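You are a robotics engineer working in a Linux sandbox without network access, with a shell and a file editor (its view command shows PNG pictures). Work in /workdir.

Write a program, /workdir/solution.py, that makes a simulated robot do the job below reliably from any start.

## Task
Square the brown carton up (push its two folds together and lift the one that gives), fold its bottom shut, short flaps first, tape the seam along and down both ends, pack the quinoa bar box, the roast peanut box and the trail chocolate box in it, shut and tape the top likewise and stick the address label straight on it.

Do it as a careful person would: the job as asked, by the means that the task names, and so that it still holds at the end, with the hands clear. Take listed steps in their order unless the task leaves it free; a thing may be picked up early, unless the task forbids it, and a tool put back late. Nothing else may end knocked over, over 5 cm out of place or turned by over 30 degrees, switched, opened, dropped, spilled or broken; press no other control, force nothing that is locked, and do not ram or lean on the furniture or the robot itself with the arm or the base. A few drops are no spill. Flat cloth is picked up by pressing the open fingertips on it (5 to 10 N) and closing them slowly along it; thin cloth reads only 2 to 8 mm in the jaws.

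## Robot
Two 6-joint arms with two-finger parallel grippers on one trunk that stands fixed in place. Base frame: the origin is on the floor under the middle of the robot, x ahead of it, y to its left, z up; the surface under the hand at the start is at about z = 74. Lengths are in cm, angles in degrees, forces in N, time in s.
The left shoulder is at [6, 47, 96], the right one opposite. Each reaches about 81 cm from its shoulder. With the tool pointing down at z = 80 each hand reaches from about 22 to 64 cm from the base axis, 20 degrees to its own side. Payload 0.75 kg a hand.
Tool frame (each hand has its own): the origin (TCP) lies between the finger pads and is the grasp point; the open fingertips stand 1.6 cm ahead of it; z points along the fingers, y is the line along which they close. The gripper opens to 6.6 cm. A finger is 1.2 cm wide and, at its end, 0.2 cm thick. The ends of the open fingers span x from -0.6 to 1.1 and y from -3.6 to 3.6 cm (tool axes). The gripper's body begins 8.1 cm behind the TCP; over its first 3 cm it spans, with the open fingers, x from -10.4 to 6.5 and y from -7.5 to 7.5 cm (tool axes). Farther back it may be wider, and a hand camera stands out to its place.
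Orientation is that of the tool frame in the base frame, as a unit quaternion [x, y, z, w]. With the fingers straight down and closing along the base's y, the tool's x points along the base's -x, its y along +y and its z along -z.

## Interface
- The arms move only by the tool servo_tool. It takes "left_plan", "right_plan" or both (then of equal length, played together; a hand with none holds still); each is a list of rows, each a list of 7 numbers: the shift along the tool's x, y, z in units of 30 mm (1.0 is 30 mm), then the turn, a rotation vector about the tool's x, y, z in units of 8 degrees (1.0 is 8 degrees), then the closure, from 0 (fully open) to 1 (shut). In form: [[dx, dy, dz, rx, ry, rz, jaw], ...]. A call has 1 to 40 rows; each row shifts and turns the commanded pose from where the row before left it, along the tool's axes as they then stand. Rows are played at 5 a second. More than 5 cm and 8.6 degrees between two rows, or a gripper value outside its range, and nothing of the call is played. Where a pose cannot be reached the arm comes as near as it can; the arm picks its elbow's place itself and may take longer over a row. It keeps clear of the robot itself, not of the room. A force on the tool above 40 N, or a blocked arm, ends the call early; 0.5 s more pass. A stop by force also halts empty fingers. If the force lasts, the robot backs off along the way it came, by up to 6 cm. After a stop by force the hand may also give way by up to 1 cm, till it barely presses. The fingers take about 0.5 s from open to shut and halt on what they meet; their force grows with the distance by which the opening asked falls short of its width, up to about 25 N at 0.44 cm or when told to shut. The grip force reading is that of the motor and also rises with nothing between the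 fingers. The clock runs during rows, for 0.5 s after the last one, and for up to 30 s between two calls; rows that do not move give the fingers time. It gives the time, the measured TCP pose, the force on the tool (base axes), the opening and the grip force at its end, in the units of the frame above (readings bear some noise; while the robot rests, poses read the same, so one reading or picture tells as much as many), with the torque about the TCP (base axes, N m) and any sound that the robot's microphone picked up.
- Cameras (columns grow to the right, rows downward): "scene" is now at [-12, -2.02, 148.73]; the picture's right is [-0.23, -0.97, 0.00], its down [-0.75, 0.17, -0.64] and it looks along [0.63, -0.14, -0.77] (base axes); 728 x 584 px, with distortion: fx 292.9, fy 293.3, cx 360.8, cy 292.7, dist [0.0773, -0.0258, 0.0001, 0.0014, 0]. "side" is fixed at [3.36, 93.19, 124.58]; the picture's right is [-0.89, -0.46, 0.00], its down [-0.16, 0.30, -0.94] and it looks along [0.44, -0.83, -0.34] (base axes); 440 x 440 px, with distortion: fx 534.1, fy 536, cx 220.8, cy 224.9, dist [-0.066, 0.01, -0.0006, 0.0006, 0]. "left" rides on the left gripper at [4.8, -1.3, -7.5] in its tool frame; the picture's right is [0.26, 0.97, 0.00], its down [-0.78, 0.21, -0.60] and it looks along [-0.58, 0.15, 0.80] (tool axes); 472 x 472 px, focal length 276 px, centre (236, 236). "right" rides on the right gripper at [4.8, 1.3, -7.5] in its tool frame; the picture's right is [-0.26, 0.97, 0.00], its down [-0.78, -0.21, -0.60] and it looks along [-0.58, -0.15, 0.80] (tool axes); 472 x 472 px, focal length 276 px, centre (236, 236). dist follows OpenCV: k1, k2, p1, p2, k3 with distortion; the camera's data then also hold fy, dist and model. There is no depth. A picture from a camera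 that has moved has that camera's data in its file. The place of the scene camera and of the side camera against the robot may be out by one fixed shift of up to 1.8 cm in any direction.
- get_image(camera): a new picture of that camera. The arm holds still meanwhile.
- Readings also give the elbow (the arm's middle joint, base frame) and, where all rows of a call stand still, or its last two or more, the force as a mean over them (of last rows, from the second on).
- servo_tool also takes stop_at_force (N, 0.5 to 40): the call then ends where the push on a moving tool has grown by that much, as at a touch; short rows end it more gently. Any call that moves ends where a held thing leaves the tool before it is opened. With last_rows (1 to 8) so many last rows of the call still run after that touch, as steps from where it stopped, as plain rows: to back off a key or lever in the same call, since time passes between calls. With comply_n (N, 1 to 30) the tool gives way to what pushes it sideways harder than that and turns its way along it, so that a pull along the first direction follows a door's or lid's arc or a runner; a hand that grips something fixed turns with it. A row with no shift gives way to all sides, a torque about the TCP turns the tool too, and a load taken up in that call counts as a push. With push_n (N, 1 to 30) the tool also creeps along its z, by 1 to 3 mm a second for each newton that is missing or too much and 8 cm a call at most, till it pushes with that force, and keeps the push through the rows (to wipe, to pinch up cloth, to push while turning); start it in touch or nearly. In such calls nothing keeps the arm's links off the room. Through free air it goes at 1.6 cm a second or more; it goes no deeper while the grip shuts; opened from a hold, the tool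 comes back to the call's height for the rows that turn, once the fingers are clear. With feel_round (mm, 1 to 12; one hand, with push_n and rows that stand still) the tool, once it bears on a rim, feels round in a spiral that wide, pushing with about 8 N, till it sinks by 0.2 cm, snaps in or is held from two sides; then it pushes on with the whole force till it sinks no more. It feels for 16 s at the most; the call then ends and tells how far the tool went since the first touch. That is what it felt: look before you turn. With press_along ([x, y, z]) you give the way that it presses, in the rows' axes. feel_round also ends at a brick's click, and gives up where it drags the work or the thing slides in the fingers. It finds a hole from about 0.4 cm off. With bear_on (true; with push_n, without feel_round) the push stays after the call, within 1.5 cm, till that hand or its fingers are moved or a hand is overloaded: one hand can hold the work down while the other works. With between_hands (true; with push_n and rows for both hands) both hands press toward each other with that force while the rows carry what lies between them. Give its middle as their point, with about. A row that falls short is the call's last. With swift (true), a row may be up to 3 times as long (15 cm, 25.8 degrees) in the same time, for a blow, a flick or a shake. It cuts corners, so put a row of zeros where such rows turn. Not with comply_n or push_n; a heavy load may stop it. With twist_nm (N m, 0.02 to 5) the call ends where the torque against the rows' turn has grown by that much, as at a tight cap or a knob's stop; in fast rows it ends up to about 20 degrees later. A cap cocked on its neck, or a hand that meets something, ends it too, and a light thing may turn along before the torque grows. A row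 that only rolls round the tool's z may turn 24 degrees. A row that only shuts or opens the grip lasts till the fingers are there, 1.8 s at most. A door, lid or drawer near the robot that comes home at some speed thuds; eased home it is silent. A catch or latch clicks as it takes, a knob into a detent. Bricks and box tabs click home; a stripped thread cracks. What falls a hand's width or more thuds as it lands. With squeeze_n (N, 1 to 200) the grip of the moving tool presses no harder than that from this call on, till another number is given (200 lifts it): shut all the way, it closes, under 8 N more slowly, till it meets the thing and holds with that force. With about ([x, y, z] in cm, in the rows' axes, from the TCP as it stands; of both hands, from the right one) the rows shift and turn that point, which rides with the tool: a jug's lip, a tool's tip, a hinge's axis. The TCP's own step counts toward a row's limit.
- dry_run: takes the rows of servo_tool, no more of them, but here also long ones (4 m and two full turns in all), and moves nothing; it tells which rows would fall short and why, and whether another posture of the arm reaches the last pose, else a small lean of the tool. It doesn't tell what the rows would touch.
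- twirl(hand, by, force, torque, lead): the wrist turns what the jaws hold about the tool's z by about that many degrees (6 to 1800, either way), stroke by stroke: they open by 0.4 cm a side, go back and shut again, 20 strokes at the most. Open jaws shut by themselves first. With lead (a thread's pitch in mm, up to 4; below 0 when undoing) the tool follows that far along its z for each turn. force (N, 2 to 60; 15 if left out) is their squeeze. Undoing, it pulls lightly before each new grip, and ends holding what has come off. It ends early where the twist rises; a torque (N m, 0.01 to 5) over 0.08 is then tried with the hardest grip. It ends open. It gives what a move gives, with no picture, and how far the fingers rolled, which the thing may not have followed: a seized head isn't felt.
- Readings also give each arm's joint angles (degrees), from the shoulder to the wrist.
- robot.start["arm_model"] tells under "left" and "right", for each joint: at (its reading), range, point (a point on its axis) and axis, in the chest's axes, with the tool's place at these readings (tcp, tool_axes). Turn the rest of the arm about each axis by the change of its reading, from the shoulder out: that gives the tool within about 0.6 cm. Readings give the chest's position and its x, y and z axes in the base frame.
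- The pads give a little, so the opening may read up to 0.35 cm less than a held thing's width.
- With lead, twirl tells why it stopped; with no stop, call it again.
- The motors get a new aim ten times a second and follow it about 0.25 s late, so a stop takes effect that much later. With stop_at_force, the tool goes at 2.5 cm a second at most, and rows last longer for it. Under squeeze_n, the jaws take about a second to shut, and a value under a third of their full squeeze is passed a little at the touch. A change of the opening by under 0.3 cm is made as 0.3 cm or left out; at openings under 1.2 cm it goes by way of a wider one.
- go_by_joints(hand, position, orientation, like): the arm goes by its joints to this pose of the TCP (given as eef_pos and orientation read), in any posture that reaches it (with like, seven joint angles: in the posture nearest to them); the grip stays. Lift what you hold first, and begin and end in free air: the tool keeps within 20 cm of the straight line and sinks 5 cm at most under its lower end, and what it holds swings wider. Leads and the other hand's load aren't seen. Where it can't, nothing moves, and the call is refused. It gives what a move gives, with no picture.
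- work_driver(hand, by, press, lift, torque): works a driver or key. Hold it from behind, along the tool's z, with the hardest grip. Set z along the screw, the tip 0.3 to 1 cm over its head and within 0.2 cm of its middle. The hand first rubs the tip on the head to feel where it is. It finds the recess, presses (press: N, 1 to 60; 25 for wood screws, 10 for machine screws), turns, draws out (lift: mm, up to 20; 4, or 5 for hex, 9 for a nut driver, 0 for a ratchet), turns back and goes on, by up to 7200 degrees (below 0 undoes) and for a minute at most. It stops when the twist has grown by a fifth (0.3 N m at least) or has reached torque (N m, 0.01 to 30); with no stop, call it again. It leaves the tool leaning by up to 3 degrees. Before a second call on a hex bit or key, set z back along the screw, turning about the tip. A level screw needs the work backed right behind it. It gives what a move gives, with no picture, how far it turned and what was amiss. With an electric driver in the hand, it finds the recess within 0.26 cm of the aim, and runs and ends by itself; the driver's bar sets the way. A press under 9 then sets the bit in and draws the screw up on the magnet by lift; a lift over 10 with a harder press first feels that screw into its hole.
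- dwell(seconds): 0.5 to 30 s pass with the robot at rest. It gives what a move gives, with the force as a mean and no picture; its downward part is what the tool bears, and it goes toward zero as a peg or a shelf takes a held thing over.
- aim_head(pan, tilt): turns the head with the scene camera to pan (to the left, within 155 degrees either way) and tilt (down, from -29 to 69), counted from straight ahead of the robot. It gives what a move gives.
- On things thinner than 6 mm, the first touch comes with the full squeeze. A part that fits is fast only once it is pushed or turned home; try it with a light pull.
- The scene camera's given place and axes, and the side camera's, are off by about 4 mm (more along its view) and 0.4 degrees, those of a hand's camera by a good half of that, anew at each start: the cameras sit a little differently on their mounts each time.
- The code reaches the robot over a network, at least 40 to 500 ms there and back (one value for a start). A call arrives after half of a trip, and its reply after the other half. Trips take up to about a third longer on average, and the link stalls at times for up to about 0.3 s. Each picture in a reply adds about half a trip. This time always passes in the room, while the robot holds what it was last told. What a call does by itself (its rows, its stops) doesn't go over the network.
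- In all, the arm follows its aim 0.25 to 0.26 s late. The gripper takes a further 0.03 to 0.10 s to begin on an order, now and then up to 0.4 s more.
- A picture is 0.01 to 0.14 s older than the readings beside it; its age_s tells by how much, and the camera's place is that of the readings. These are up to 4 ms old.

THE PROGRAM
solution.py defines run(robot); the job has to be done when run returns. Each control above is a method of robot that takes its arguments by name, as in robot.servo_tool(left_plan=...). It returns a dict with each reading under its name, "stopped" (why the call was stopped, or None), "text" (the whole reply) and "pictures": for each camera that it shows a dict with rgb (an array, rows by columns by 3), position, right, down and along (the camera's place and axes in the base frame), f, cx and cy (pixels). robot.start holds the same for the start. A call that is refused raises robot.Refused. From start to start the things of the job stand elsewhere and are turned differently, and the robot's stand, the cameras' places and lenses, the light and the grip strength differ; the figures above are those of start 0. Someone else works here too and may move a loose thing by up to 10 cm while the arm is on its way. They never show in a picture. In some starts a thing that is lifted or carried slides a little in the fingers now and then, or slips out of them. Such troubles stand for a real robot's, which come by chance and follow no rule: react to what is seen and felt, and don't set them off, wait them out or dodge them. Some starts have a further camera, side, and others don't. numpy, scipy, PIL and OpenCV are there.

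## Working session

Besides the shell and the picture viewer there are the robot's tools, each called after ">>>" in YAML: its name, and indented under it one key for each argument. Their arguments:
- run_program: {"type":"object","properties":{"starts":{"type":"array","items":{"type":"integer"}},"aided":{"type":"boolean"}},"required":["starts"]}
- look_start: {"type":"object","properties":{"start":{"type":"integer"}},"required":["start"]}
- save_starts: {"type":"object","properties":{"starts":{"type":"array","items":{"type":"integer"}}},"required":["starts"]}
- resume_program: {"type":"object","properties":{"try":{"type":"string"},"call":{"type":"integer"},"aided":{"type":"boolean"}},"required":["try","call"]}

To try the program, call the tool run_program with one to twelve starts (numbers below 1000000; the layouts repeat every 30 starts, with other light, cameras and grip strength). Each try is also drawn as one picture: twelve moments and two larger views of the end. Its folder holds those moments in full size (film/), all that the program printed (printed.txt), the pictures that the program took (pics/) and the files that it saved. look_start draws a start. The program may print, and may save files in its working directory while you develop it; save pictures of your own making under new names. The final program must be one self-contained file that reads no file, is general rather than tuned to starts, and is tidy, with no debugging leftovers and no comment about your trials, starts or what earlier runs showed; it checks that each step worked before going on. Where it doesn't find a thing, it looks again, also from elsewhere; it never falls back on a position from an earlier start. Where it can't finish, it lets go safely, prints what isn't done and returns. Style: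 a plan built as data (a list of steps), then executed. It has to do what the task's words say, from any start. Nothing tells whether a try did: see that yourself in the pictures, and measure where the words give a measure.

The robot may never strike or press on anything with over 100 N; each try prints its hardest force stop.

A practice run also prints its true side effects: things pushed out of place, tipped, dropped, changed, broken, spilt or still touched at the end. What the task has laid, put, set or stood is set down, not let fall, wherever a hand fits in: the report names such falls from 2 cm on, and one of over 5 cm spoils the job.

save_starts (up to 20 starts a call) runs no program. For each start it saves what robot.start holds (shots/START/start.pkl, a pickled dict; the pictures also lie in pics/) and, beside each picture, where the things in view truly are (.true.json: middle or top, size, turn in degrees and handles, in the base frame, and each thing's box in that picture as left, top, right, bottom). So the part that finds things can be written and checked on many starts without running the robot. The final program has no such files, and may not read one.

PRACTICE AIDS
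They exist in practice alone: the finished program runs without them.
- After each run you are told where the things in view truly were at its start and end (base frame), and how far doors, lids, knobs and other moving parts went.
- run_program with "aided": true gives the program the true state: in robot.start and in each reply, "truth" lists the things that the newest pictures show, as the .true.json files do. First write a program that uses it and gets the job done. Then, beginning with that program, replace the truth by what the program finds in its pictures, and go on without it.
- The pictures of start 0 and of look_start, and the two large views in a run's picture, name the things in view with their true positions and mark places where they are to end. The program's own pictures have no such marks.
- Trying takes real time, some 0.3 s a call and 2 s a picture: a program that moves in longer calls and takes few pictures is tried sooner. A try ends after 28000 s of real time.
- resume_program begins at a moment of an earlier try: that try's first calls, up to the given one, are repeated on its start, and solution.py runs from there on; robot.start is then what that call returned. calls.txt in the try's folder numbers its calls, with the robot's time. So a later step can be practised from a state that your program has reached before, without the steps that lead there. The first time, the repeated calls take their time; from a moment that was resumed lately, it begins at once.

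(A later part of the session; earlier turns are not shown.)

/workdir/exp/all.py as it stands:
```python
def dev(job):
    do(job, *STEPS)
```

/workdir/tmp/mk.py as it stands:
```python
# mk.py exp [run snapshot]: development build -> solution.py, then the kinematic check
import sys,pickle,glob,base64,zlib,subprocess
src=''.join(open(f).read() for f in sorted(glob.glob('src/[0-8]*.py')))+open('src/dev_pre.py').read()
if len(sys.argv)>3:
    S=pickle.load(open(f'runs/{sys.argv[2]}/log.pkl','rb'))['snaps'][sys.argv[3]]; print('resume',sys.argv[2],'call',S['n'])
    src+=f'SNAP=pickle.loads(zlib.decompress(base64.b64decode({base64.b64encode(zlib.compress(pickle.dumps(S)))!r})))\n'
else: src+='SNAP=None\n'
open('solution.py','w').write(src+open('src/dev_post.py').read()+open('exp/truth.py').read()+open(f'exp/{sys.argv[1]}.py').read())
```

```bash
cd /workdir && wc -l src/*.py exp/truth.py exp/all.py tmp/mk.py tmp/fake.py && cat src/10_geo.py src/20_arm.py
```

```text
  128 src/10_geo.py
  148 src/20_arm.py
   96 src/30_cal.py
   67 src/35_room.py
   35 src/37_poses.py
  527 src/50_job.py
   38 src/dev_post.py
   21 src/dev_pre.py
   92 exp/truth.py
    2 exp/all.py
    8 tmp/mk.py
   35 tmp/fake.py
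 1197 total
"""Make up, pack, tape and label a carton with two arms.

Lengths are in cm and angles in degrees, in the base frame.  The job is the list of steps in plan().
"""
from collections import namedtuple
from functools import partial

import cv2
import numpy as np
from scipy.optimize import least_squares, minimize
from scipy.spatial.transform import Rotation

X, Y, Z = np.eye(3)
TABLE = 74.0


class Trouble(Exception):
    """A step did not work."""


# ---------------------------------------------------------------- geometry

def vec(*values):
    return np.array(values, float)


def unit(v):
    return v / np.linalg.norm(v, axis=-1, keepdims=True)


def sin(angle):
    return np.sin(np.radians(angle))


def cos(angle):
    return np.cos(np.radians(angle))


def wrap(angle, period=360):
    return (angle + period / 2) % period - period / 2


def turn(axis, angle=1.0):
    """Rotation about a unit axis by an angle, or by a rotation vector."""
    return cv2.Rodrigues(np.radians(np.asarray(axis, float) * angle))[0]


def turn_of(matrix):
    return np.degrees(Rotation.from_matrix(matrix).as_rotvec())


def heading(yaw, down=0.0):
    return vec(cos(yaw) * cos(down), sin(yaw) * cos(down), -sin(down))


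def yaw_of(v):
    return float(np.degrees(np.arctan2(v[1], v[0])))


def frame(z, x=None, y=None):
    """Tool axes from the direction of the fingers and a hint for one other axis."""
    z = unit(z)
    y = unit(np.cross(z, x) if y is None else y - z * (y @ z))
    return np.column_stack([np.cross(y, z), y, z])


def at_height(p, z):
    return vec(p[0], p[1], z)


# ---------------------------------------------------------------- arm model

SHOULDER = vec(6, -47, 96)
UPPER, UPPER_BEND, FORE, HAND = np.hypot(5.955, 30), np.degrees(np.arctan2(5.955, 30)), 30.0, 19.97
LOWEST, HIGHEST = vec(-170, -100, 24, -165, 8, -168), vec(170, 67, 172, 165, 121, 168)
FLANGE = np.array([[0, 0, 1.0], [0, 1, 0], [-1, 0, 0]])
MIRROR = {"left": np.diag([1.0, -1, 1]), "right": np.eye(3)}
FRICTION = vec(0.09, 0.73, 0.49, 0.22, 0.23, 0.2)      # degrees by which each joint trails its aim
SAG = vec(0, 0.023, 0.0143, 0.059, 0.03, 0)            # degrees per cm of the hand's lever
GIVE = vec(7.2, 2.2, 2.6, 5, 2, 30) / 1000             # degrees per N cm
STRAIN = vec(3, 1.5, 1.5, 0, 0, 0)                     # most degrees of wind-up against a lag
OPEN = 6.6
TIP = 1.6                                              # fingertips ahead of the tool centre


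def linkage(q):
    """Tool pose, joint axes and joint places of the right arm."""
    waist = turn(Z, q[0])
    elbow = SHOULDER + waist @ turn(Y, q[1] + UPPER_BEND) @ Z * UPPER
    fore = waist @ turn(Y, q[1] + q[2] - 90)
    wrist = elbow + fore @ X * FORE
    rolled = fore @ turn(X, q[3])
    bent = rolled @ turn(Y, q[4])
    axes = bent @ turn(X, q[5]) @ FLANGE
    return (wrist + axes[:, 2] * HAND, axes, np.array([Z, waist @ Y, waist @ Y, fore @ X, rolled @ Y, bent @ X]),
            np.array([SHOULDER, SHOULDER, elbow, wrist, wrist, wrist]))


def forward(side, q):
    p, axes = linkage(q)[:2]
    return MIRROR[side] @ p, MIRROR[side] @ axes @ MIRROR[side]


def inverse(side, p, axes):
    """Joint angles for a tool pose, with the elbow up and the wrist bent down."""
    p, axes = MIRROR[side] @ p, MIRROR[side] @ axes @ MIRROR[side]
    wrist = p - axes[:, 2] * HAND - SHOULDER
    span = min(np.linalg.norm(wrist), UPPER + FORE - 1e-6)
    lean = np.arctan2(np.hypot(wrist[0], wrist[1]), wrist[2])
    lean -= np.arccos((UPPER ** 2 + span ** 2 - FORE ** 2) / (2 * UPPER * span))
    bend = np.pi - np.arccos((UPPER ** 2 + FORE ** 2 - span ** 2) / (2 * UPPER * FORE))
    q = vec(yaw_of(wrist), np.degrees(lean) - UPPER_BEND, np.degrees(bend) + UPPER_BEND)
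    w = (turn(Z, q[0]) @ turn(Y, q[1] + q[2] - 90)).T @ axes @ FLANGE.T
    return np.r_[q, np.degrees([np.arctan2(w[1, 0], -w[2, 0]), np.arccos(np.clip(w[0, 0], -1, 1)),
                                np.arctan2(w[0, 1], w[0, 2])])]


def margin(side, p, axes):
    """Degrees left to the nearest joint limit; negative where the pose is out of reach."""
    q = inverse(side, p, axes)
    return float(min((q - LOWEST).min(), (HIGHEST - q).min()))


def sag(q, load=0.0):
    """How far the joints yield to the weight of the hand and of its load."""
    p, axes, spindles, places = linkage(q)
    return (np.cross(SAG[:, None] * (p - 12 * axes[:, 2] - places) + GIVE[:, None] * load * (p - places), -Z) * spindles).sum(1)


# A waypoint: tool centre, tool axes, opening (None keeps each as it is) and the force to bear with.
Pose = namedtuple("Pose", "p axes gap push", defaults=(None, None, None, np.zeros(3)))


def tip_pose(tip, axes, gap=None, push=np.zeros(3)):
    return Pose(tip - axes[:, 2] * TIP, axes, gap, push)


class Arm:
    """One arm in true coordinates; zero errors, friction and sag are allowed for in what it is told."""

    def __init__(self, side, reading):
        self.side = side
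        self.zero = np.zeros(6)         # true minus read joint angles
        self.mount = np.zeros(6)        # shift and turn of the hand camera on its mount
        self.drift = np.zeros(6)        # direction in which each joint last moved
        self.lever = Z * TIP            # where a push acts, in the tool's axes
        self.load = 0.0                 # weight in the hand
        self.read(reading)
        self.gap = OPEN if self.opening > OPEN - 0.4 else 0.0
        self.settle()

    def read(self, reading):
        self.q = np.delete(reading[self.side + "_joint angles"], 2)
        self.opening = reading[self.side + "_opening"]
        self.force = np.array(reading[self.side + "_force"])

    @property
    def pose(self):
        return Pose(*forward(self.side, self.q + self.zero), self.gap)

    @property
    def tip(self):
        return self.pose.p + self.pose.axes[:, 2] * TIP

    @property
    def lag(self):
        """How far the tool is held back from its goal."""
        return self.goal.p - self.pose.p

    def aim_for(self, q):
        return forward(self.side, q + FRICTION * self.drift - sag(q, self.load))

    def settle(self):
        """Take the present pose as the goal; true while nothing but a carried load acts on the tool."""
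        self.goal, self.aim, self.strain = self.pose, self.aim_for(self.q), np.zeros(6)

    def joints_for(self, pose):
        """Joint angles of a pose, wound up so far that the soft joints bear its push."""
        q = inverse(self.side, pose.p, pose.axes)
        spindles, places = linkage(q)[2:]
        point, push = MIRROR[self.side] @ (pose.p + pose.axes @ self.lever), MIRROR[self.side] @ pose.push
        return q + self.strain + GIVE * (np.cross(point - places, push) * spindles).sum(1)

    def stiffen(self):
        """Wind the joints up by what they lag, against a force that was not foreseen."""
        short = inverse(self.side, *self.goal[:2]) - self.q - self.zero
        self.strain = np.clip(self.strain + 0.8 * short * (STRAIN > 0), -STRAIN, STRAIN)

    def row(self, pose):
        q = self.joints_for(pose)
        self.drift = np.clip(self.drift + (q - self.joints_for(self.goal)) / 0.15, -1, 1)
        (p0, axes0), (p1, axes1) = self.aim, self.aim_for(q - self.zero)
        self.goal, self.aim, self.gap = pose, (p1, axes1), pose.gap
        return [*map(float, axes0.T @ (p1 - p0) / 3), *map(float, turn_of(axes0.T @ axes1) / 8), 1 - pose.gap / OPEN]

    def through(self, *stops):
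        """Waypoints that take the joints evenly from one set of angles to the next."""
        stops = [inverse(self.side, *self.pose[:2]), *stops]
        return [Pose(*forward(self.side, q)) for a, b in zip(stops, stops[1:])
                for q in np.linspace(a, b, int(abs(b - a).max() / 6) + 2)[1:]]

    def leg(self, start, end):
        """Waypoints between two poses: on a straight line if the joints can follow it, else joint by joint."""
        q0, q1 = inverse(self.side, *start[:2]), inverse(self.side, *end[:2])
        count = int(max(abs(q1 - q0).max() / 12, np.linalg.norm(end.p - start.p) / 6)) + 2
        shares, spin = np.linspace(0, 1, count + 1), turn_of(start.axes.T @ end.axes)
        curved = [Pose(*forward(self.side, q0 + (q1 - q0) * t), end.gap) for t in shares]
        straight = [Pose(start.p + (end.p - start.p) * t, start.axes @ turn(spin, t) if np.linalg.norm(spin) < 20 else pose.axes, end.gap)
                    for t, pose in zip(shares, curved)]
        joints = np.array([inverse(self.side, *pose[:2]) for pose in straight])
        fits = reach(self.side, straight) > min(reach(self.side, [start, end]) - 1, 0) and abs(np.diff(joints, axis=0)).max() < 30
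        return (straight if fits else curved)[1:-1] + [end]


class Body:
    """Moves one or both arms through waypoints."""

    def __init__(self, robot):
        self.robot, self.sounds = robot, []
        self.left, self.right = self.arms = Arm("left", robot.start), Arm("right", robot.start)

    def move(self, paths, step=3.0, swing=6.0, free=True, **options):
        """Play {arm: waypoints} in step with each other.  Give free=False for a move that begins in contact."""
        for arm in paths:
            if free:
                arm.settle()
        tracks = {arm: [arm.goal] for arm in paths}
        for k in range(max(map(len, paths.values()))):
            legs = {}
            for arm, path in paths.items():
                a, b = tracks[arm][-1], path[min(k, len(path) - 1)]
                b = Pose(*(old if new is None else new for old, new in zip(a, b)))
                legs[arm] = a, b, turn_of(a.axes.T @ b.axes)
            count = int(max(max(np.linalg.norm(b.p - a.p) / step, np.linalg.norm(w) / swing,
                                np.linalg.norm(b.push - a.push) / 3) for a, b, w in legs.values()) + 0.95) or 1
            for arm, (a, b, w) in legs.items():
                tracks[arm] += [Pose(a.p + (b.p - a.p) * t, a.axes @ turn(w, t), b.gap, a.push + (b.push - a.push) * t)
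                                for t in np.arange(1, count + 1) / count]
        for arm, track in tracks.items():
            if min(margin(arm.side, *pose[:2]) for pose in track) < -2.5:
                raise Trouble(f"the {arm.side} arm cannot reach that far")
        for k in range(1, len(next(iter(tracks.values()))), 40):
            plans = {arm.side + "_plan": [arm.row(pose) for pose in track[k:k + 40]] for arm, track in tracks.items()}
            reply = self.note(self.robot.servo_tool(**plans, **options))
            if reply["stopped"]:
                for arm in paths:
                    arm.settle()
                raise Trouble("the move was stopped: " + reply["stopped"])

    def insist(self, paths, **options):
        """Play waypoints one by one, each time making up for the lag so far."""
        for stage in zip(*paths.values()):
            self.move({arm: [pose] for arm, pose in zip(paths, stage)}, free=False, **options)
            for arm in paths:
                arm.stiffen()

    def relax(self):
        for arm in self.arms:
            arm.strain = np.zeros(6)

    def go(self, arm, *path, **options):
        self.move({arm: path}, **options)

    def fly(self, goals):
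        """Take {arm: pose} through free air."""
        self.move({arm: arm.leg(arm.pose, pose) for arm, pose in goals.items()})

    def wait(self, seconds):
        self.note(self.robot.dwell(seconds=seconds))

    def note(self, reply):
        for arm in self.arms:
            arm.read(reply)
        self.sounds.append(str(reply.get("heard") or ""))
        return reply
```

```bash
cd /workdir && cat src/30_cal.py src/35_room.py src/37_poses.py
```

```text
# ---------------------------------------------------------------- cameras

class View:
    """A picture with its camera's pose."""

    def __init__(self, picture, arm=None):
        self.rgb, self.arm, self.q = picture["rgb"], arm, None if arm is None else arm.q
        self.matrix = np.array([[picture["f"], 0, picture["cx"] - 0.5],
                                [0, picture.get("fy", picture["f"]), picture["cy"] - 0.5], [0, 0, 1]])
        self.dist = np.array(picture.get("dist", [0] * 5), float)
        axes = np.column_stack([picture[k] for k in ("right", "down", "along")])
        self.given = np.array(picture["position"], float), Rotation.from_matrix(axes).as_matrix()
        self.origin, self.axes = self.given

    def correct(self, mount, zero=None):
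        """Set the true pose from the errors of the camera's mount and of the joints that carry it."""
        origin, axes = self.given
        origin, axes = origin + axes @ mount[:3], axes @ turn(mount[3:])
        if self.arm is not None:
            (p0, axes0), (p1, axes1) = forward(self.arm.side, self.q), forward(self.arm.side, self.q + zero)
            origin, axes = p1 + axes1 @ axes0.T @ (origin - p0), axes1 @ axes0.T @ axes
        self.origin, self.axes = origin, axes
        return self

    def project(self, points):
        local = (np.asarray(points, float) - self.origin) @ self.axes
        x, y = np.moveaxis(local[..., :2] / np.maximum(local[..., 2:], 0.3), -1, 0).clip(-2.0, 2.0)
        k1, k2, p1, p2, _ = self.dist
        r = np.minimum(x * x + y * y, 2.6)
        gain = 1 + k1 * r + k2 * r * r
        bent = np.stack([x * gain + 2 * p1 * x * y + p2 * (r + 2 * x * x),
                         y * gain + 2 * p2 * x * y + p1 * (r + 2 * y * y)], -1)
        return bent * np.diag(self.matrix)[:2] + self.matrix[:2, 2]

    def sights(self, pixels):
        """Unit rays through pixels, in the camera's axes."""
        flat = cv2.undistortPoints(np.asarray(pixels, float).reshape(-1, 1, 2), self.matrix, self.dist)[:, 0]
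        return unit(np.c_[flat, np.ones(len(flat))])

    def on_plane(self, pixels, z):
        rays = self.sights(pixels) @ self.axes.T
        return self.origin + rays * (z - self.origin[2]) / rays[:, 2:]


def match_views(views):
    """Pairs of rays from two views that see the same spot: view numbers and rays in camera axes."""
    sift, matcher, found, pairs = cv2.SIFT_create(2000, contrastThreshold=0.015), cv2.BFMatcher(), [], []
    for view in views:
        spots, looks = sift.detectAndCompute(cv2.cvtColor(view.rgb, cv2.COLOR_RGB2GRAY), None)
        found.append((view.sights([np.subtract(spot.pt, 0.25) for spot in spots]), looks))
    for i, j in zip(*np.triu_indices(len(views), 1)):
        best = matcher.knnMatch(found[i][1], found[j][1], k=2)
        good = np.array([(m.queryIdx, m.trainIdx) for m, n in best if m.distance < 0.75 * n.distance], int)
        if len(good) < 12:
            continue
        a, b = found[i][0][good[:, 0]], found[j][0][good[:, 1]]
        plane = unit(np.cross(views[j].origin - views[i].origin, a @ views[i].axes.T))
        keep = (abs((plane * (b @ views[j].axes.T)).sum(1)) < 0.16) & (np.linalg.norm(a - b, axis=1) > 0.02)
        a, b = a[keep], b[keep]
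        if len(a) < 12:
            continue
        keep = cv2.findEssentialMat(a[:, :2] / a[:, 2:], b[:, :2] / b[:, 2:], np.eye(3), cv2.RANSAC, 0.999, 0.004)[1]
        if keep is not None and keep.sum() >= 10:
            keep = np.flatnonzero(keep)
            keep = keep[::len(keep) // 100 + 1]
            pairs.append(np.c_[np.tile([i, j], (len(keep), 1)), a[keep], b[keep]])
    if not pairs:
        raise Trouble("the cameras see nothing in common")
    pairs = np.vstack(pairs)
    return pairs[:, 0].astype(int), pairs[:, 1].astype(int), pairs[:, 2:5], pairs[:, 5:]


def solve_errors(views):
    """Joint zeros and camera mounts that make all views agree: rows for left, right and the scene camera."""
    first, second, a, b = match_views(views)
    joints, mount = [0.6, 0.6, 0.6, 2.0, 2.0, 2.0], [0.2, 0.2, 0.35, 0.2, 0.2, 0.2]
    spread = np.array([mount + joints, mount + joints, [1.2, 1.2, 1.2, 0.4, 0.4, 0.4] + [1e-6] * 6])

    def misses(x):
        errors = x.reshape(3, 12) * spread
        for view in views:
            row = errors[2 if view.arm is None else int(view.arm.side == "right")]
            view.correct(row[:6], row[6:])
        origins, axes = np.array([v.origin for v in views]), np.array([v.axes for v in views])
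        base = unit(origins[second] - origins[first])
        u, v = np.einsum("kij,kj->ki", axes[first], a), np.einsum("kij,kj->ki", axes[second], b)
        nu, nv = np.cross(base, u), np.cross(base, v)
        return 280 * (nu * v).sum(1) / np.sqrt((nu * nu).sum(1) + (nv * nv).sum(1) + 1e-4)

    x = np.zeros(36)
    for scale in (20, 6, 2, 0.8, 0.5):
        weight = 0.6 / (1 + (misses(x) / scale) ** 2)
        x = least_squares(lambda y: np.r_[misses(y) * weight, y], x, max_nfev=4).x
    return x.reshape(3, 12) * spread, int((abs(misses(x)) < 0.7).sum()), len(a)


# ---------------------------------------------------------------- things and clearance

class Block(namedtuple("Block", "middle yaw size")):
    """An upright cuboid."""

    @property
    def axes(self):
        return turn(Z, self.yaw)

    def corners(self):
        signs = np.array([[x, y, z] for z in (-1, 1) for x, y in ((-1, -1), (1, -1), (1, 1), (-1, 1))])
        return self.middle + signs * self.size / 2 @ self.axes.T

    def distance(self, points):
        out = abs((points - self.middle) @ self.axes) - self.size / 2
        return np.linalg.norm(out.clip(0), axis=-1) + out.max(-1).clip(None, 0)


def hand_points(pose):
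    """Points on the skin of a hand: fingers, rail, both cameras and the wrist."""
    points = [(0.2 + x * (0.6 + 0.2 * d), y * (pose.gap / 2 + 0.3 + 0.2 * d), TIP - d)
              for d in np.arange(0, 9.8, 0.8) for x in (-1, 0, 1) for y in (-1, 1)]
    for xs, ys, zs in (((-2, 2), np.linspace(-7.5, 7.5, 9), (-8.1, -11.1)), ((3.5, 6.5), (-3, 0, 3), (-7.2, -10)),
                       ((-6.5, -8.5, -10.4), (-2.2, 0, 2.2), (-8.1, -13)), ((-3, 3), (-3, 3), (-14, -17, -20, -23))):
        points += [(x, y, z) for x in xs for y in ys for z in zs]
    return pose.p + np.array(points) @ pose.axes.T


def clearance(poses, blocks):
    points = np.vstack([hand_points(pose) for pose in poses])
    return min(block.distance(points).min() for block in blocks)


def reach(side, poses):
    return min(margin(side, *pose[:2]) for pose in poses)


def shifted(pose, by, gap=None):
    return Pose(pose.p + by, pose.axes, pose.gap if gap is None else gap)


def backed(pose, by, gap=None):
    return shifted(pose, -by * pose.axes[:, 2], gap)



LONG, WIDE, DEEP, FLAP, CARD = 22.0, 15.0, 10.0, 7.5, 0.35


class Carton(namedtuple("Carton", "middle axes")):
    """The carton's pose: its axes run along the seam, across the seam and toward the bottom."""

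    def holds(self, pose):
        return Pose(self.middle + self.axes @ pose.p, self.axes @ pose.axes, pose.gap, self.axes @ pose.push)

    def resting(self, place, bottom, lift=0.0):
        """This pose moved onto the table at a place; the bottom flaps stand out by a given length."""
        corners = Block(Z * (bottom - FLAP) / 2, 0, vec(LONG + 2 * CARD, WIDE + 2 * CARD, DEEP + FLAP + bottom)).corners()
        return Carton(at_height(place, TABLE + lift - (corners @ self.axes[2]).min()), self.axes)

    def way_to(self, place, axes, bottom, count=9):
        """Stations from here to another place and turn, clear of the table."""
        spin = turn_of(axes @ self.axes.T)
        way = [Carton(None, turn(spin, t) @ self.axes).resting(self.middle + (place - self.middle) * t, bottom, 1.5)
               for t in np.linspace(0, 1, count)]
        return [self, *way, way[-1].resting(place, bottom)]


# ---------------------------------------------------------------- hand poses on the upright carton

def flap_press(side, rim, yaw, short):
    """How a hand folds the flap on its side: gives its pose as a function of the flap's angle."""
    out = heading(yaw if short else yaw - 90) * (1 if side == "left" else -1)
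    half, moment = (LONG / 2, 22) if short else (WIDE / 2, 30)

    def press(skew, angle, share=1.0, off=0.0, radius=None):
        up, normal = Z * cos(angle) - out * sin(angle), out * cos(angle) + Z * sin(angle)
        pitch = np.interp(angle, [0, 90, 145], [15, 45, 68] if short else [22, 38, 38])
        lever = np.interp(angle, [30, 100, 135], [6, 4.2, 3.6] if short else [6, 5.3, 5.3])
        axes = frame(heading(yaw_of(-out) + skew, pitch), x=-Z)
        tip = rim + out * half + up * (radius or lever) + normal * (CARD + off + 0.6 * abs(axes[:, 0] @ normal))
        push = normal + Z * (0 if radius else 0.3 * max(cos(angle), 0))
        return tip_pose(tip, axes, OPEN if short else 0.0, -push * share * moment / lever)

    def room(skew):
        stages = [(0, 0, 3), (0, 0, 0, 3), (45,), (90,)] + [(145,)] * short
        return min(reach(side, [press(skew, *stage) for stage in stages]), 7) - abs(skew) / 15

    return partial(press, max((0,) if short else range(0, 50, 5), key=room))


def straddle(rim, yaw, up=0.0, force=0.0):
    """The left hand with a fingertip on each long flap."""
    return tip_pose(rim + heading(yaw) * 4 + Z * (0.75 + up), frame(heading(yaw + 180, 55), x=-Z), OPEN, -Z * force)


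def steady(rim, yaw, up=0.0, force=0.0):
    """The left hand on the left flap, out of the tape gun's way."""
    poses = [tip_pose(rim + heading(yaw - 90) * 5.8 + heading(yaw) + Z * (0.8 + up), frame(heading(yaw + 90 + skew, 45), x=-Z), 0.0, -Z * force)
             for skew in (45, 35, 25, 15, 0)]
    return poses[max([0] + [k for k, pose in enumerate(poses) if reach("left", [shifted(pose, Z * (4 - up))]) > 6])]
```

```bash
cd /workdir && sed -n 1,275p src/50_job.py
```

```text
# ---------------------------------------------------------------- the job

BOXES = {"roast peanut box": vec(7.5, 5.2, 4.0), "quinoa bar box": vec(9.0, 4.8, 3.8),
         "trail chocolate box": vec(10.0, 4.5, 3.0)}
SURVEY = np.array([[0, -20, 152, 80, 38, -42], [18, -42, 152, -4, 26, 60], [58, -36, 162, -90, 30, 38],
                   [78, -4, 134, -62, 64, 96], [64, 0, 98, -20, 72, 70], [54, -16, 104, 4, 60, 72],
                   [50, -2, 106, 12, 56, 34], [50, 22, 60, -40, 74, -18]], float)
DOWN = frame(-Z, y=Y)
ROLLER = 1.2
SPOTS = {"standing": (11.5, (-14, -10)), "rolling": (8, (-9, -8)), "packing": (7.5, (-3, 1)), "folding": (9.5, (-13, -8)),
         "taping": (9.5, (-14.5, -12))}
TABLETOP = Block(vec(60, 0, TABLE - 5), 0, vec(200, 300, 10))
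TRUNK = Block(vec(8.3, 0, 78.5), 0, vec(20, 120, 10))


class Job:
    def __init__(self, robot):
        self.robot, self.body = robot, Body(robot)
        self.left, self.right = self.body.arms
        self.head = np.zeros(6)     # error of the scene camera
        self.things = {}            # Blocks of what stands on the table, by name

    # ------------------------------------------------------------ looking

    def look(self, arm=None):
        name = "scene" if arm is None else arm.side
        view = View(self.robot.get_image(camera=name)["pictures"][name], arm)
        return view.correct(self.head) if arm is None else view.correct(arm.mount, arm.zero)

    def withdraw(self, *arms):
        """Lift the hands and take them out of the scene camera's way."""
        arms = arms or self.body.arms
        rests = {arm: Pose(MIRROR[arm.side] @ vec(30, -44 if arm is self.left else -62, 104), DOWN, OPEN) for arm in arms}
        arms = [arm for arm in arms if np.linalg.norm(arm.pose.p - rests[arm].p) > 3]
        if arms:
            self.body.move({arm: self.route(arm, rests[arm]) for arm in arms})

    def route(self, arm, pose, over=None):
        """Waypoints to a pose by way of a safe height."""
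        over = self.ceiling() if over is None else over
        stops = [arm.pose, self.raised(arm, arm.pose, over), self.raised(arm, pose, over), pose]
        return [point for a, b in zip(stops, stops[1:]) for point in arm.leg(a, b)]

    def ceiling(self):
        return max([TABLE + 8] + [block.corners()[:, 2].max() for block in self.things.values()]) + 3

    @staticmethod
    def raised(arm, pose, over):
        """The pose lifted till the hand is above a height; drawn in or tipped down if that is out of reach."""
        inward = unit(at_height(MIRROR[arm.side] @ SHOULDER - pose.p, 0))
        pivot = unit(np.cross(Z, pose.axes[:, 2]) + 1e-6)
        for tilt, pull in sorted(np.ndindex(5, 13), key=lambda change: 4 * change[0] + change[1]):
            high = Pose(pose.p + inward * pull, turn(pivot, 10 * tilt) @ pose.axes, pose.gap)
            high = shifted(high, Z * max(0.0, over - hand_points(high)[:, 2].min()))
            if reach(arm.side, [high]) > min(reach(arm.side, [pose]) - 1, 0):
                return high
        return pose

    def others(self, *names):
        return [block for name, block in self.things.items() if name not in names]

    def calibrate(self):
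        self.robot.aim_head(pan=-12, tilt=47)
        self.withdraw()
        views = [self.look()]
        for k in range(len(SURVEY)):
            self.body.fly({arm: Pose(*forward(arm.side, SURVEY[(k + lead) % len(SURVEY)]), OPEN)
                           for arm, lead in ((self.left, 4), (self.right, 0))})
            views += [self.look(arm) for arm in self.body.arms]
        errors, agreeing, _ = solve_errors(views)
        if agreeing < 300:
            raise Trouble("the cameras do not agree")
        for arm, row in zip(self.body.arms, errors):
            arm.mount, arm.zero = row[:6], row[6:]
        self.head, self.survey = errors[2, :6], views
        self.withdraw()

    # ------------------------------------------------------------ the small boxes

    def grip_for(self, name, pitches=(0, 12, -12, 24, -24)):
        """The most upright pose in which the left hand can take a box across its width, or None."""
        box = self.things[name]
        for pitch in pitches:
            for yaw in (wrap(box.yaw + 45, 180) - 45, wrap(box.yaw + 45, 180) + 135):
                grip = Pose(at_height(box.middle, box.middle[2] + box.size[2] / 2),
                            frame(heading(yaw, 90 - pitch), y=heading(yaw + 90)), OPEN)
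                poses = [grip, backed(grip, 3), backed(grip, 6)]
                if reach("left", poses) > 3 and clearance(poses, self.others(name)) > 0.7:
                    return grip
        return None

    def slide_box(self, name, goal):
        """Draw a box over the table with two fingertips on its top."""
        box, options = self.things[name], []
        way = at_height(goal - box.middle, 0)
        top = at_height(box.middle, TABLE + box.size[2]) - unit(way) * 0.5
        for arm in self.body.arms:
            for yaw in (box.yaw + 90, box.yaw - 90):
                for lean in (0, 15, -15, 30, -30, 42, -42):
                    pose = tip_pose(top, frame(heading(yaw, 90 - lean), y=heading(yaw + 90)), 4.0)
                    poses = [pose, backed(pose, 4), backed(pose, 8), shifted(pose, way), shifted(pose, way + 4 * Z)]
                    room = clearance(poses, self.others(name) + [TABLETOP])
                    options.append((min(room, 2) * 8 + min(reach(arm.side, poses) - 3, 0) * 20 - abs(lean) / 10, arm, pose))
        _, arm, pose = max(options, key=lambda option: option[0])
        self.body.go(arm, *self.route(arm, backed(pose, 8)), backed(pose, 2))
        self.body.go(arm, shifted(pose, -0.45 * Z), step=0.6)
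        self.body.go(arm, shifted(pose, way * (1 + 0.6 / np.linalg.norm(way)) - 0.45 * Z), step=1.0, free=False)
        self.body.go(arm, shifted(arm.pose, Z), backed(arm.pose, 5), step=1.5, free=False)
        self.withdraw(arm)

    def take_box(self, name, *pitches):
        """Grip a box with the left hand and lift it a little."""
        arm = self.left
        for _ in range(6):
            self.find_boxes()
            grip = self.grip_for(name, *pitches)
            if grip is None:
                self.slide_box(name, self.open_spot(name))
                continue
            self.body.go(arm, *self.route(arm, backed(grip, 6)))
            if not self.refine_box(name, arm) or (grip := self.grip_for(name, *pitches)) is None:
                self.withdraw(arm)
                continue
            self.body.go(arm, backed(grip, 3.5), grip, step=1.0)
            self.body.go(arm, Pose(gap=0.0), squeeze_n=12)
            if abs(arm.opening - BOXES[name][1]) < 0.6:
                self.body.go(arm, backed(grip, 4, 0.0), step=1.2, free=False)
                return grip
            self.body.go(arm, Pose(gap=OPEN), Pose(), backed(grip, 6), free=False)
            self.withdraw(arm)
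        raise Trouble(f"the {name} could not be picked up")

    def open_spot(self, name):
        """The nearest free place to which a box can be slid so that the left hand can take it."""
        box = self.things[name]
        spots = [box.middle + far * heading(yaw) for far in (4, 6, 8, 11, 14, 18) for yaw in (135, 160, 110, 180, 90, 60, 0, -135)]
        try:
            for spot in spots:
                way = np.linspace(box.corners(), box.corners() + spot - box.middle, 6)[1:].reshape(-1, 3)
                self.things[name] = box._replace(middle=spot - 1.5 * unit(spot - box.middle))
                if spot[0] > self.corner[0] + 5 and min(b.distance(way).min() for b in self.others(name)) > 0.3 and self.grip_for(name):
                    return spot
        finally:
            self.things[name] = box
        raise Trouble(f"the {name} is out of reach")

    def set_aside(self, name, place):
        """Clear the work area: put a box by the table's left edge."""
        grip, arm, box = self.take_box(name), self.left, self.things[name]
        spin = turn(Z, wrap(-90 - yaw_of(np.cross(grip.axes[:, 1], Z))))
        middle = at_height(self.corner + vec(5 + 9.5 * place, -7.5, 0), box.middle[2])
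        down = Pose(middle + spin @ (grip.p - box.middle), spin @ grip.axes, 0.0)
        self.body.go(arm, *self.route(arm, shifted(down, 2 * Z), self.ceiling() + 2))
        self.body.go(arm, down, step=0.6)
        self.body.go(arm, Pose(gap=OPEN), free=False)
        self.body.go(arm, backed(down, 5, OPEN))
        self.things[name] = Block(middle, -90, box.size)
        self.withdraw(arm)

    def pack(self, name, along, floor):
        """Set a box down crosswise in the carton, so far along the seam and so high above the table."""
        arm = self.left
        grip, box = self.take_box(name, (12,)), self.things[name]
        rim, yaw = self.standing()
        spin = turn(Z, wrap(yaw - 90 - yaw_of(grip.axes[:, 0])))
        middle = at_height(rim + heading(yaw) * along + heading(yaw + 90) * 1.3, TABLE + floor + box.size[2] / 2)
        down = Pose(middle + spin @ (grip.p - box.middle), spin @ grip.axes, 0.0)
        over = shifted(down, Z * (rim[2] + 5 - down.p[2]))
        body = self.body
        body.go(arm, *self.route(arm, over, self.ceiling() + 1))
        body.go(arm, shifted(down, 3 * Z), step=1.2)
        body.go(arm, shifted(down, 0.2 * Z), step=0.6, free=False); stat(self, 'down'); self.look(arm); print(self.robot.T[name])
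        body.go(arm, Pose(gap=box.size[1] + 0.6), Pose(), free=False)
        body.go(arm, shifted(down, 3 * Z, arm.gap), over._replace(gap=arm.gap), step=1.5, free=False)
        self.look(arm); print(self.robot.T[name])
        del self.things[name]
        self.withdraw(arm); stat(self, 'packed', 0)

    # ------------------------------------------------------------ squaring the carton

    def flat_spot(self):
        return vec(self.corner[0] + 8, min(self.corner[1] - 30.5, -0.5), TABLE)

    def draw_flat(self):
        """Slide the flat carton to where both hands reach its folds."""
        arm, goal = self.right, self.flat_spot()
        for _ in range(5):
            fold, yaw = self.find_flat()
            if np.linalg.norm(fold - goal) < 2.5 and abs(yaw + 90) < 12:
                return
            top = Z * 1.1
            first = tip_pose(fold + heading(yaw) * 19 + top, frame(-Z, y=-heading(yaw)), OPEN)
            last = tip_pose(goal - Y * 19 + top, DOWN, OPEN)
            self.body.go(arm, *self.route(arm, shifted(first, 2 * Z)))
            self.body.go(arm, shifted(first, -0.7 * Z), step=0.6)
            self.body.go(arm, shifted(first, (last.p - first.p) / 3 - 0.7 * Z), shifted(last, -0.7 * Z), step=1.5, swing=3, free=False)
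            self.body.go(arm, shifted(last, at_height(arm.lag, -0.7)), step=0.6, free=False)
            self.body.go(arm, shifted(arm.pose, Z), shifted(arm.pose, 5 * Z), step=1.5, free=False)
            self.withdraw(arm)
        raise Trouble("the flat carton could not be moved into place")

    def square_up(self):
        body, left, right = self.body, self.left, self.right
        fold, yaw = self.find_flat()
        along = heading(yaw)
        left_axes, right_axes = frame(heading(yaw, 45), x=-Z), frame(heading(yaw + 180, 45), x=-Z)

        def rim(angle, far):
            """A point of the upper wall while the short walls stand at an angle."""
            return fold + along * (far + WIDE * cos(angle)) + Z * (CARD + WIDE * sin(angle))

        def stop(force):
            return tip_pose(fold - 0.3 * along + 0.55 * Z, left_axes, OPEN, along * force)

        def lift(angle, force, down=0.0):
            return tip_pose(rim(angle, LONG + 0.3), right_axes, OPEN, -along * force - Z * down)

        def drag(angle, down):
            return tip_pose(rim(angle, 6) + Z * 0.95, left_axes, OPEN, -Z * down)

        beside = {left: shifted(stop(0), -2.5 * along), right: shifted(lift(2, 0), 2.5 * along - 0.2 * Z)}
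        body.move({arm: self.route(arm, shifted(pose, 2 * Z)) for arm, pose in beside.items()})
        body.move({arm: [pose] for arm, pose in beside.items()}, step=0.6)
        body.move({left: [stop(0), stop(12)], right: [lift(1.5, 0), lift(1.5, 12)]}, step=0.5, free=False); stat(self, 'pinch')
        span = np.linalg.norm(left.tip - right.tip)
        for angle, force in ((28, 14), (35, 18), (42, 22)):
            body.move({left: [stop(force)], right: [lift(angle - 7, force), lift(angle, force)]}, step=0.7, free=False)
            stat(self, f'a{angle}'); print(span - np.linalg.norm(left.tip - right.tip))
            if span - np.linalg.norm(left.tip - right.tip) > (angle / 28) ** 2 * 0.6:
                break
        else:
            raise Trouble("the carton does not open")
        rise = ((angle + 4, 8, 0), (55, 6, 1), (70, 5, 4), (84, 3, 8))
        body.move({left: [stop(force) for _, force, _ in rise], right: [lift(*stage) for stage in rise]}, step=1.0, free=False); stat(self, 'a85')
        body.go(left, shifted(stop(0), Z - 4 * along), shifted(drag(84, 0), 3 * Z - 12 * along), shifted(drag(84, 0), 2 * Z), free=False)
        body.go(left, drag(84, 0), drag(84, 9), step=0.7); stat(self, 'top')
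        body.go(right, backed(right.pose, 5), free=False); stat(self, 'handed')
        body.go(left, *[drag(angle, 9) for angle in range(90, 136, 5)], step=1.0, free=False); stat(self, 'a135')
        body.wait(10)
        body.go(left, *[drag(angle, 6) for angle in range(130, 89, -5)], drag(90, 0), shifted(drag(88, 0), 2 * Z), step=1.0, free=False)
        stat(self, 'back')
        self.things["carton"] = Block(fold + along * 11 + Z * 7.7, yaw, vec(22.7, 25, 15.4))
        self.withdraw(); stat(self, 'rest')

    # ------------------------------------------------------------ carrying the carton

    def bearing(self, arm, stations, face, spot):
        """The best way for a hand to bear on a wall at every station, as a pose in the carton's axes."""
        blocks, options = self.others("carton") + [TABLETOP, TRUNK], []
        half = abs(face) @ vec(LONG, WIDE, DEEP) / 2 + CARD
        for phase in range(0, 360, 30):
            across = turn(face, phase) @ Z
            for tilt in (12, 24, 36):
                for flip in (1, -1):
                    axes = frame(across * sin(tilt) - face * cos(tilt), x=flip * across)
                    grip = tip_pose(spot + face * (half + 0.6 * sin(tilt)), axes, 0.0)
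                    poses = [place.holds(backed(grip, 3)) for place in (stations[0], stations[-1])]
                    poses[1:1] = [place.holds(grip) for place in stations]
                    joints = np.array([inverse(arm.side, *pose[:2]) for pose in poses])
                    room = min((joints - LOWEST).min(), (HIGHEST - joints).min(), 12)
                    if room > 0 and abs(np.diff(joints, axis=0)).max() < 45:
                        travel = abs(np.diff(joints, axis=0)).max()
                        options.append((room + 6 * min(clearance(poses, blocks), 2.5) - travel / 4 - tilt / 6, grip))
        if not options:
            raise Trouble(f"the {arm.side} hand cannot follow the carton")
        return max(options, key=lambda option: option[0])[1]

    def carry(self, stations, axis, spot, squeeze=6):
        """Hold the carton between the hands by two opposite walls and take it through stations."""
        side = axis * np.sign(stations[0].axes[1] @ axis)
        faces = {self.left: side, self.right: -side}
        grips = {arm: self.bearing(arm, stations, face, spot) for arm, face in faces.items()}
        print('grips', [(g.axes[:, 2].round(2), g.axes[:, 0].round(2)) for g in grips.values()])
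```

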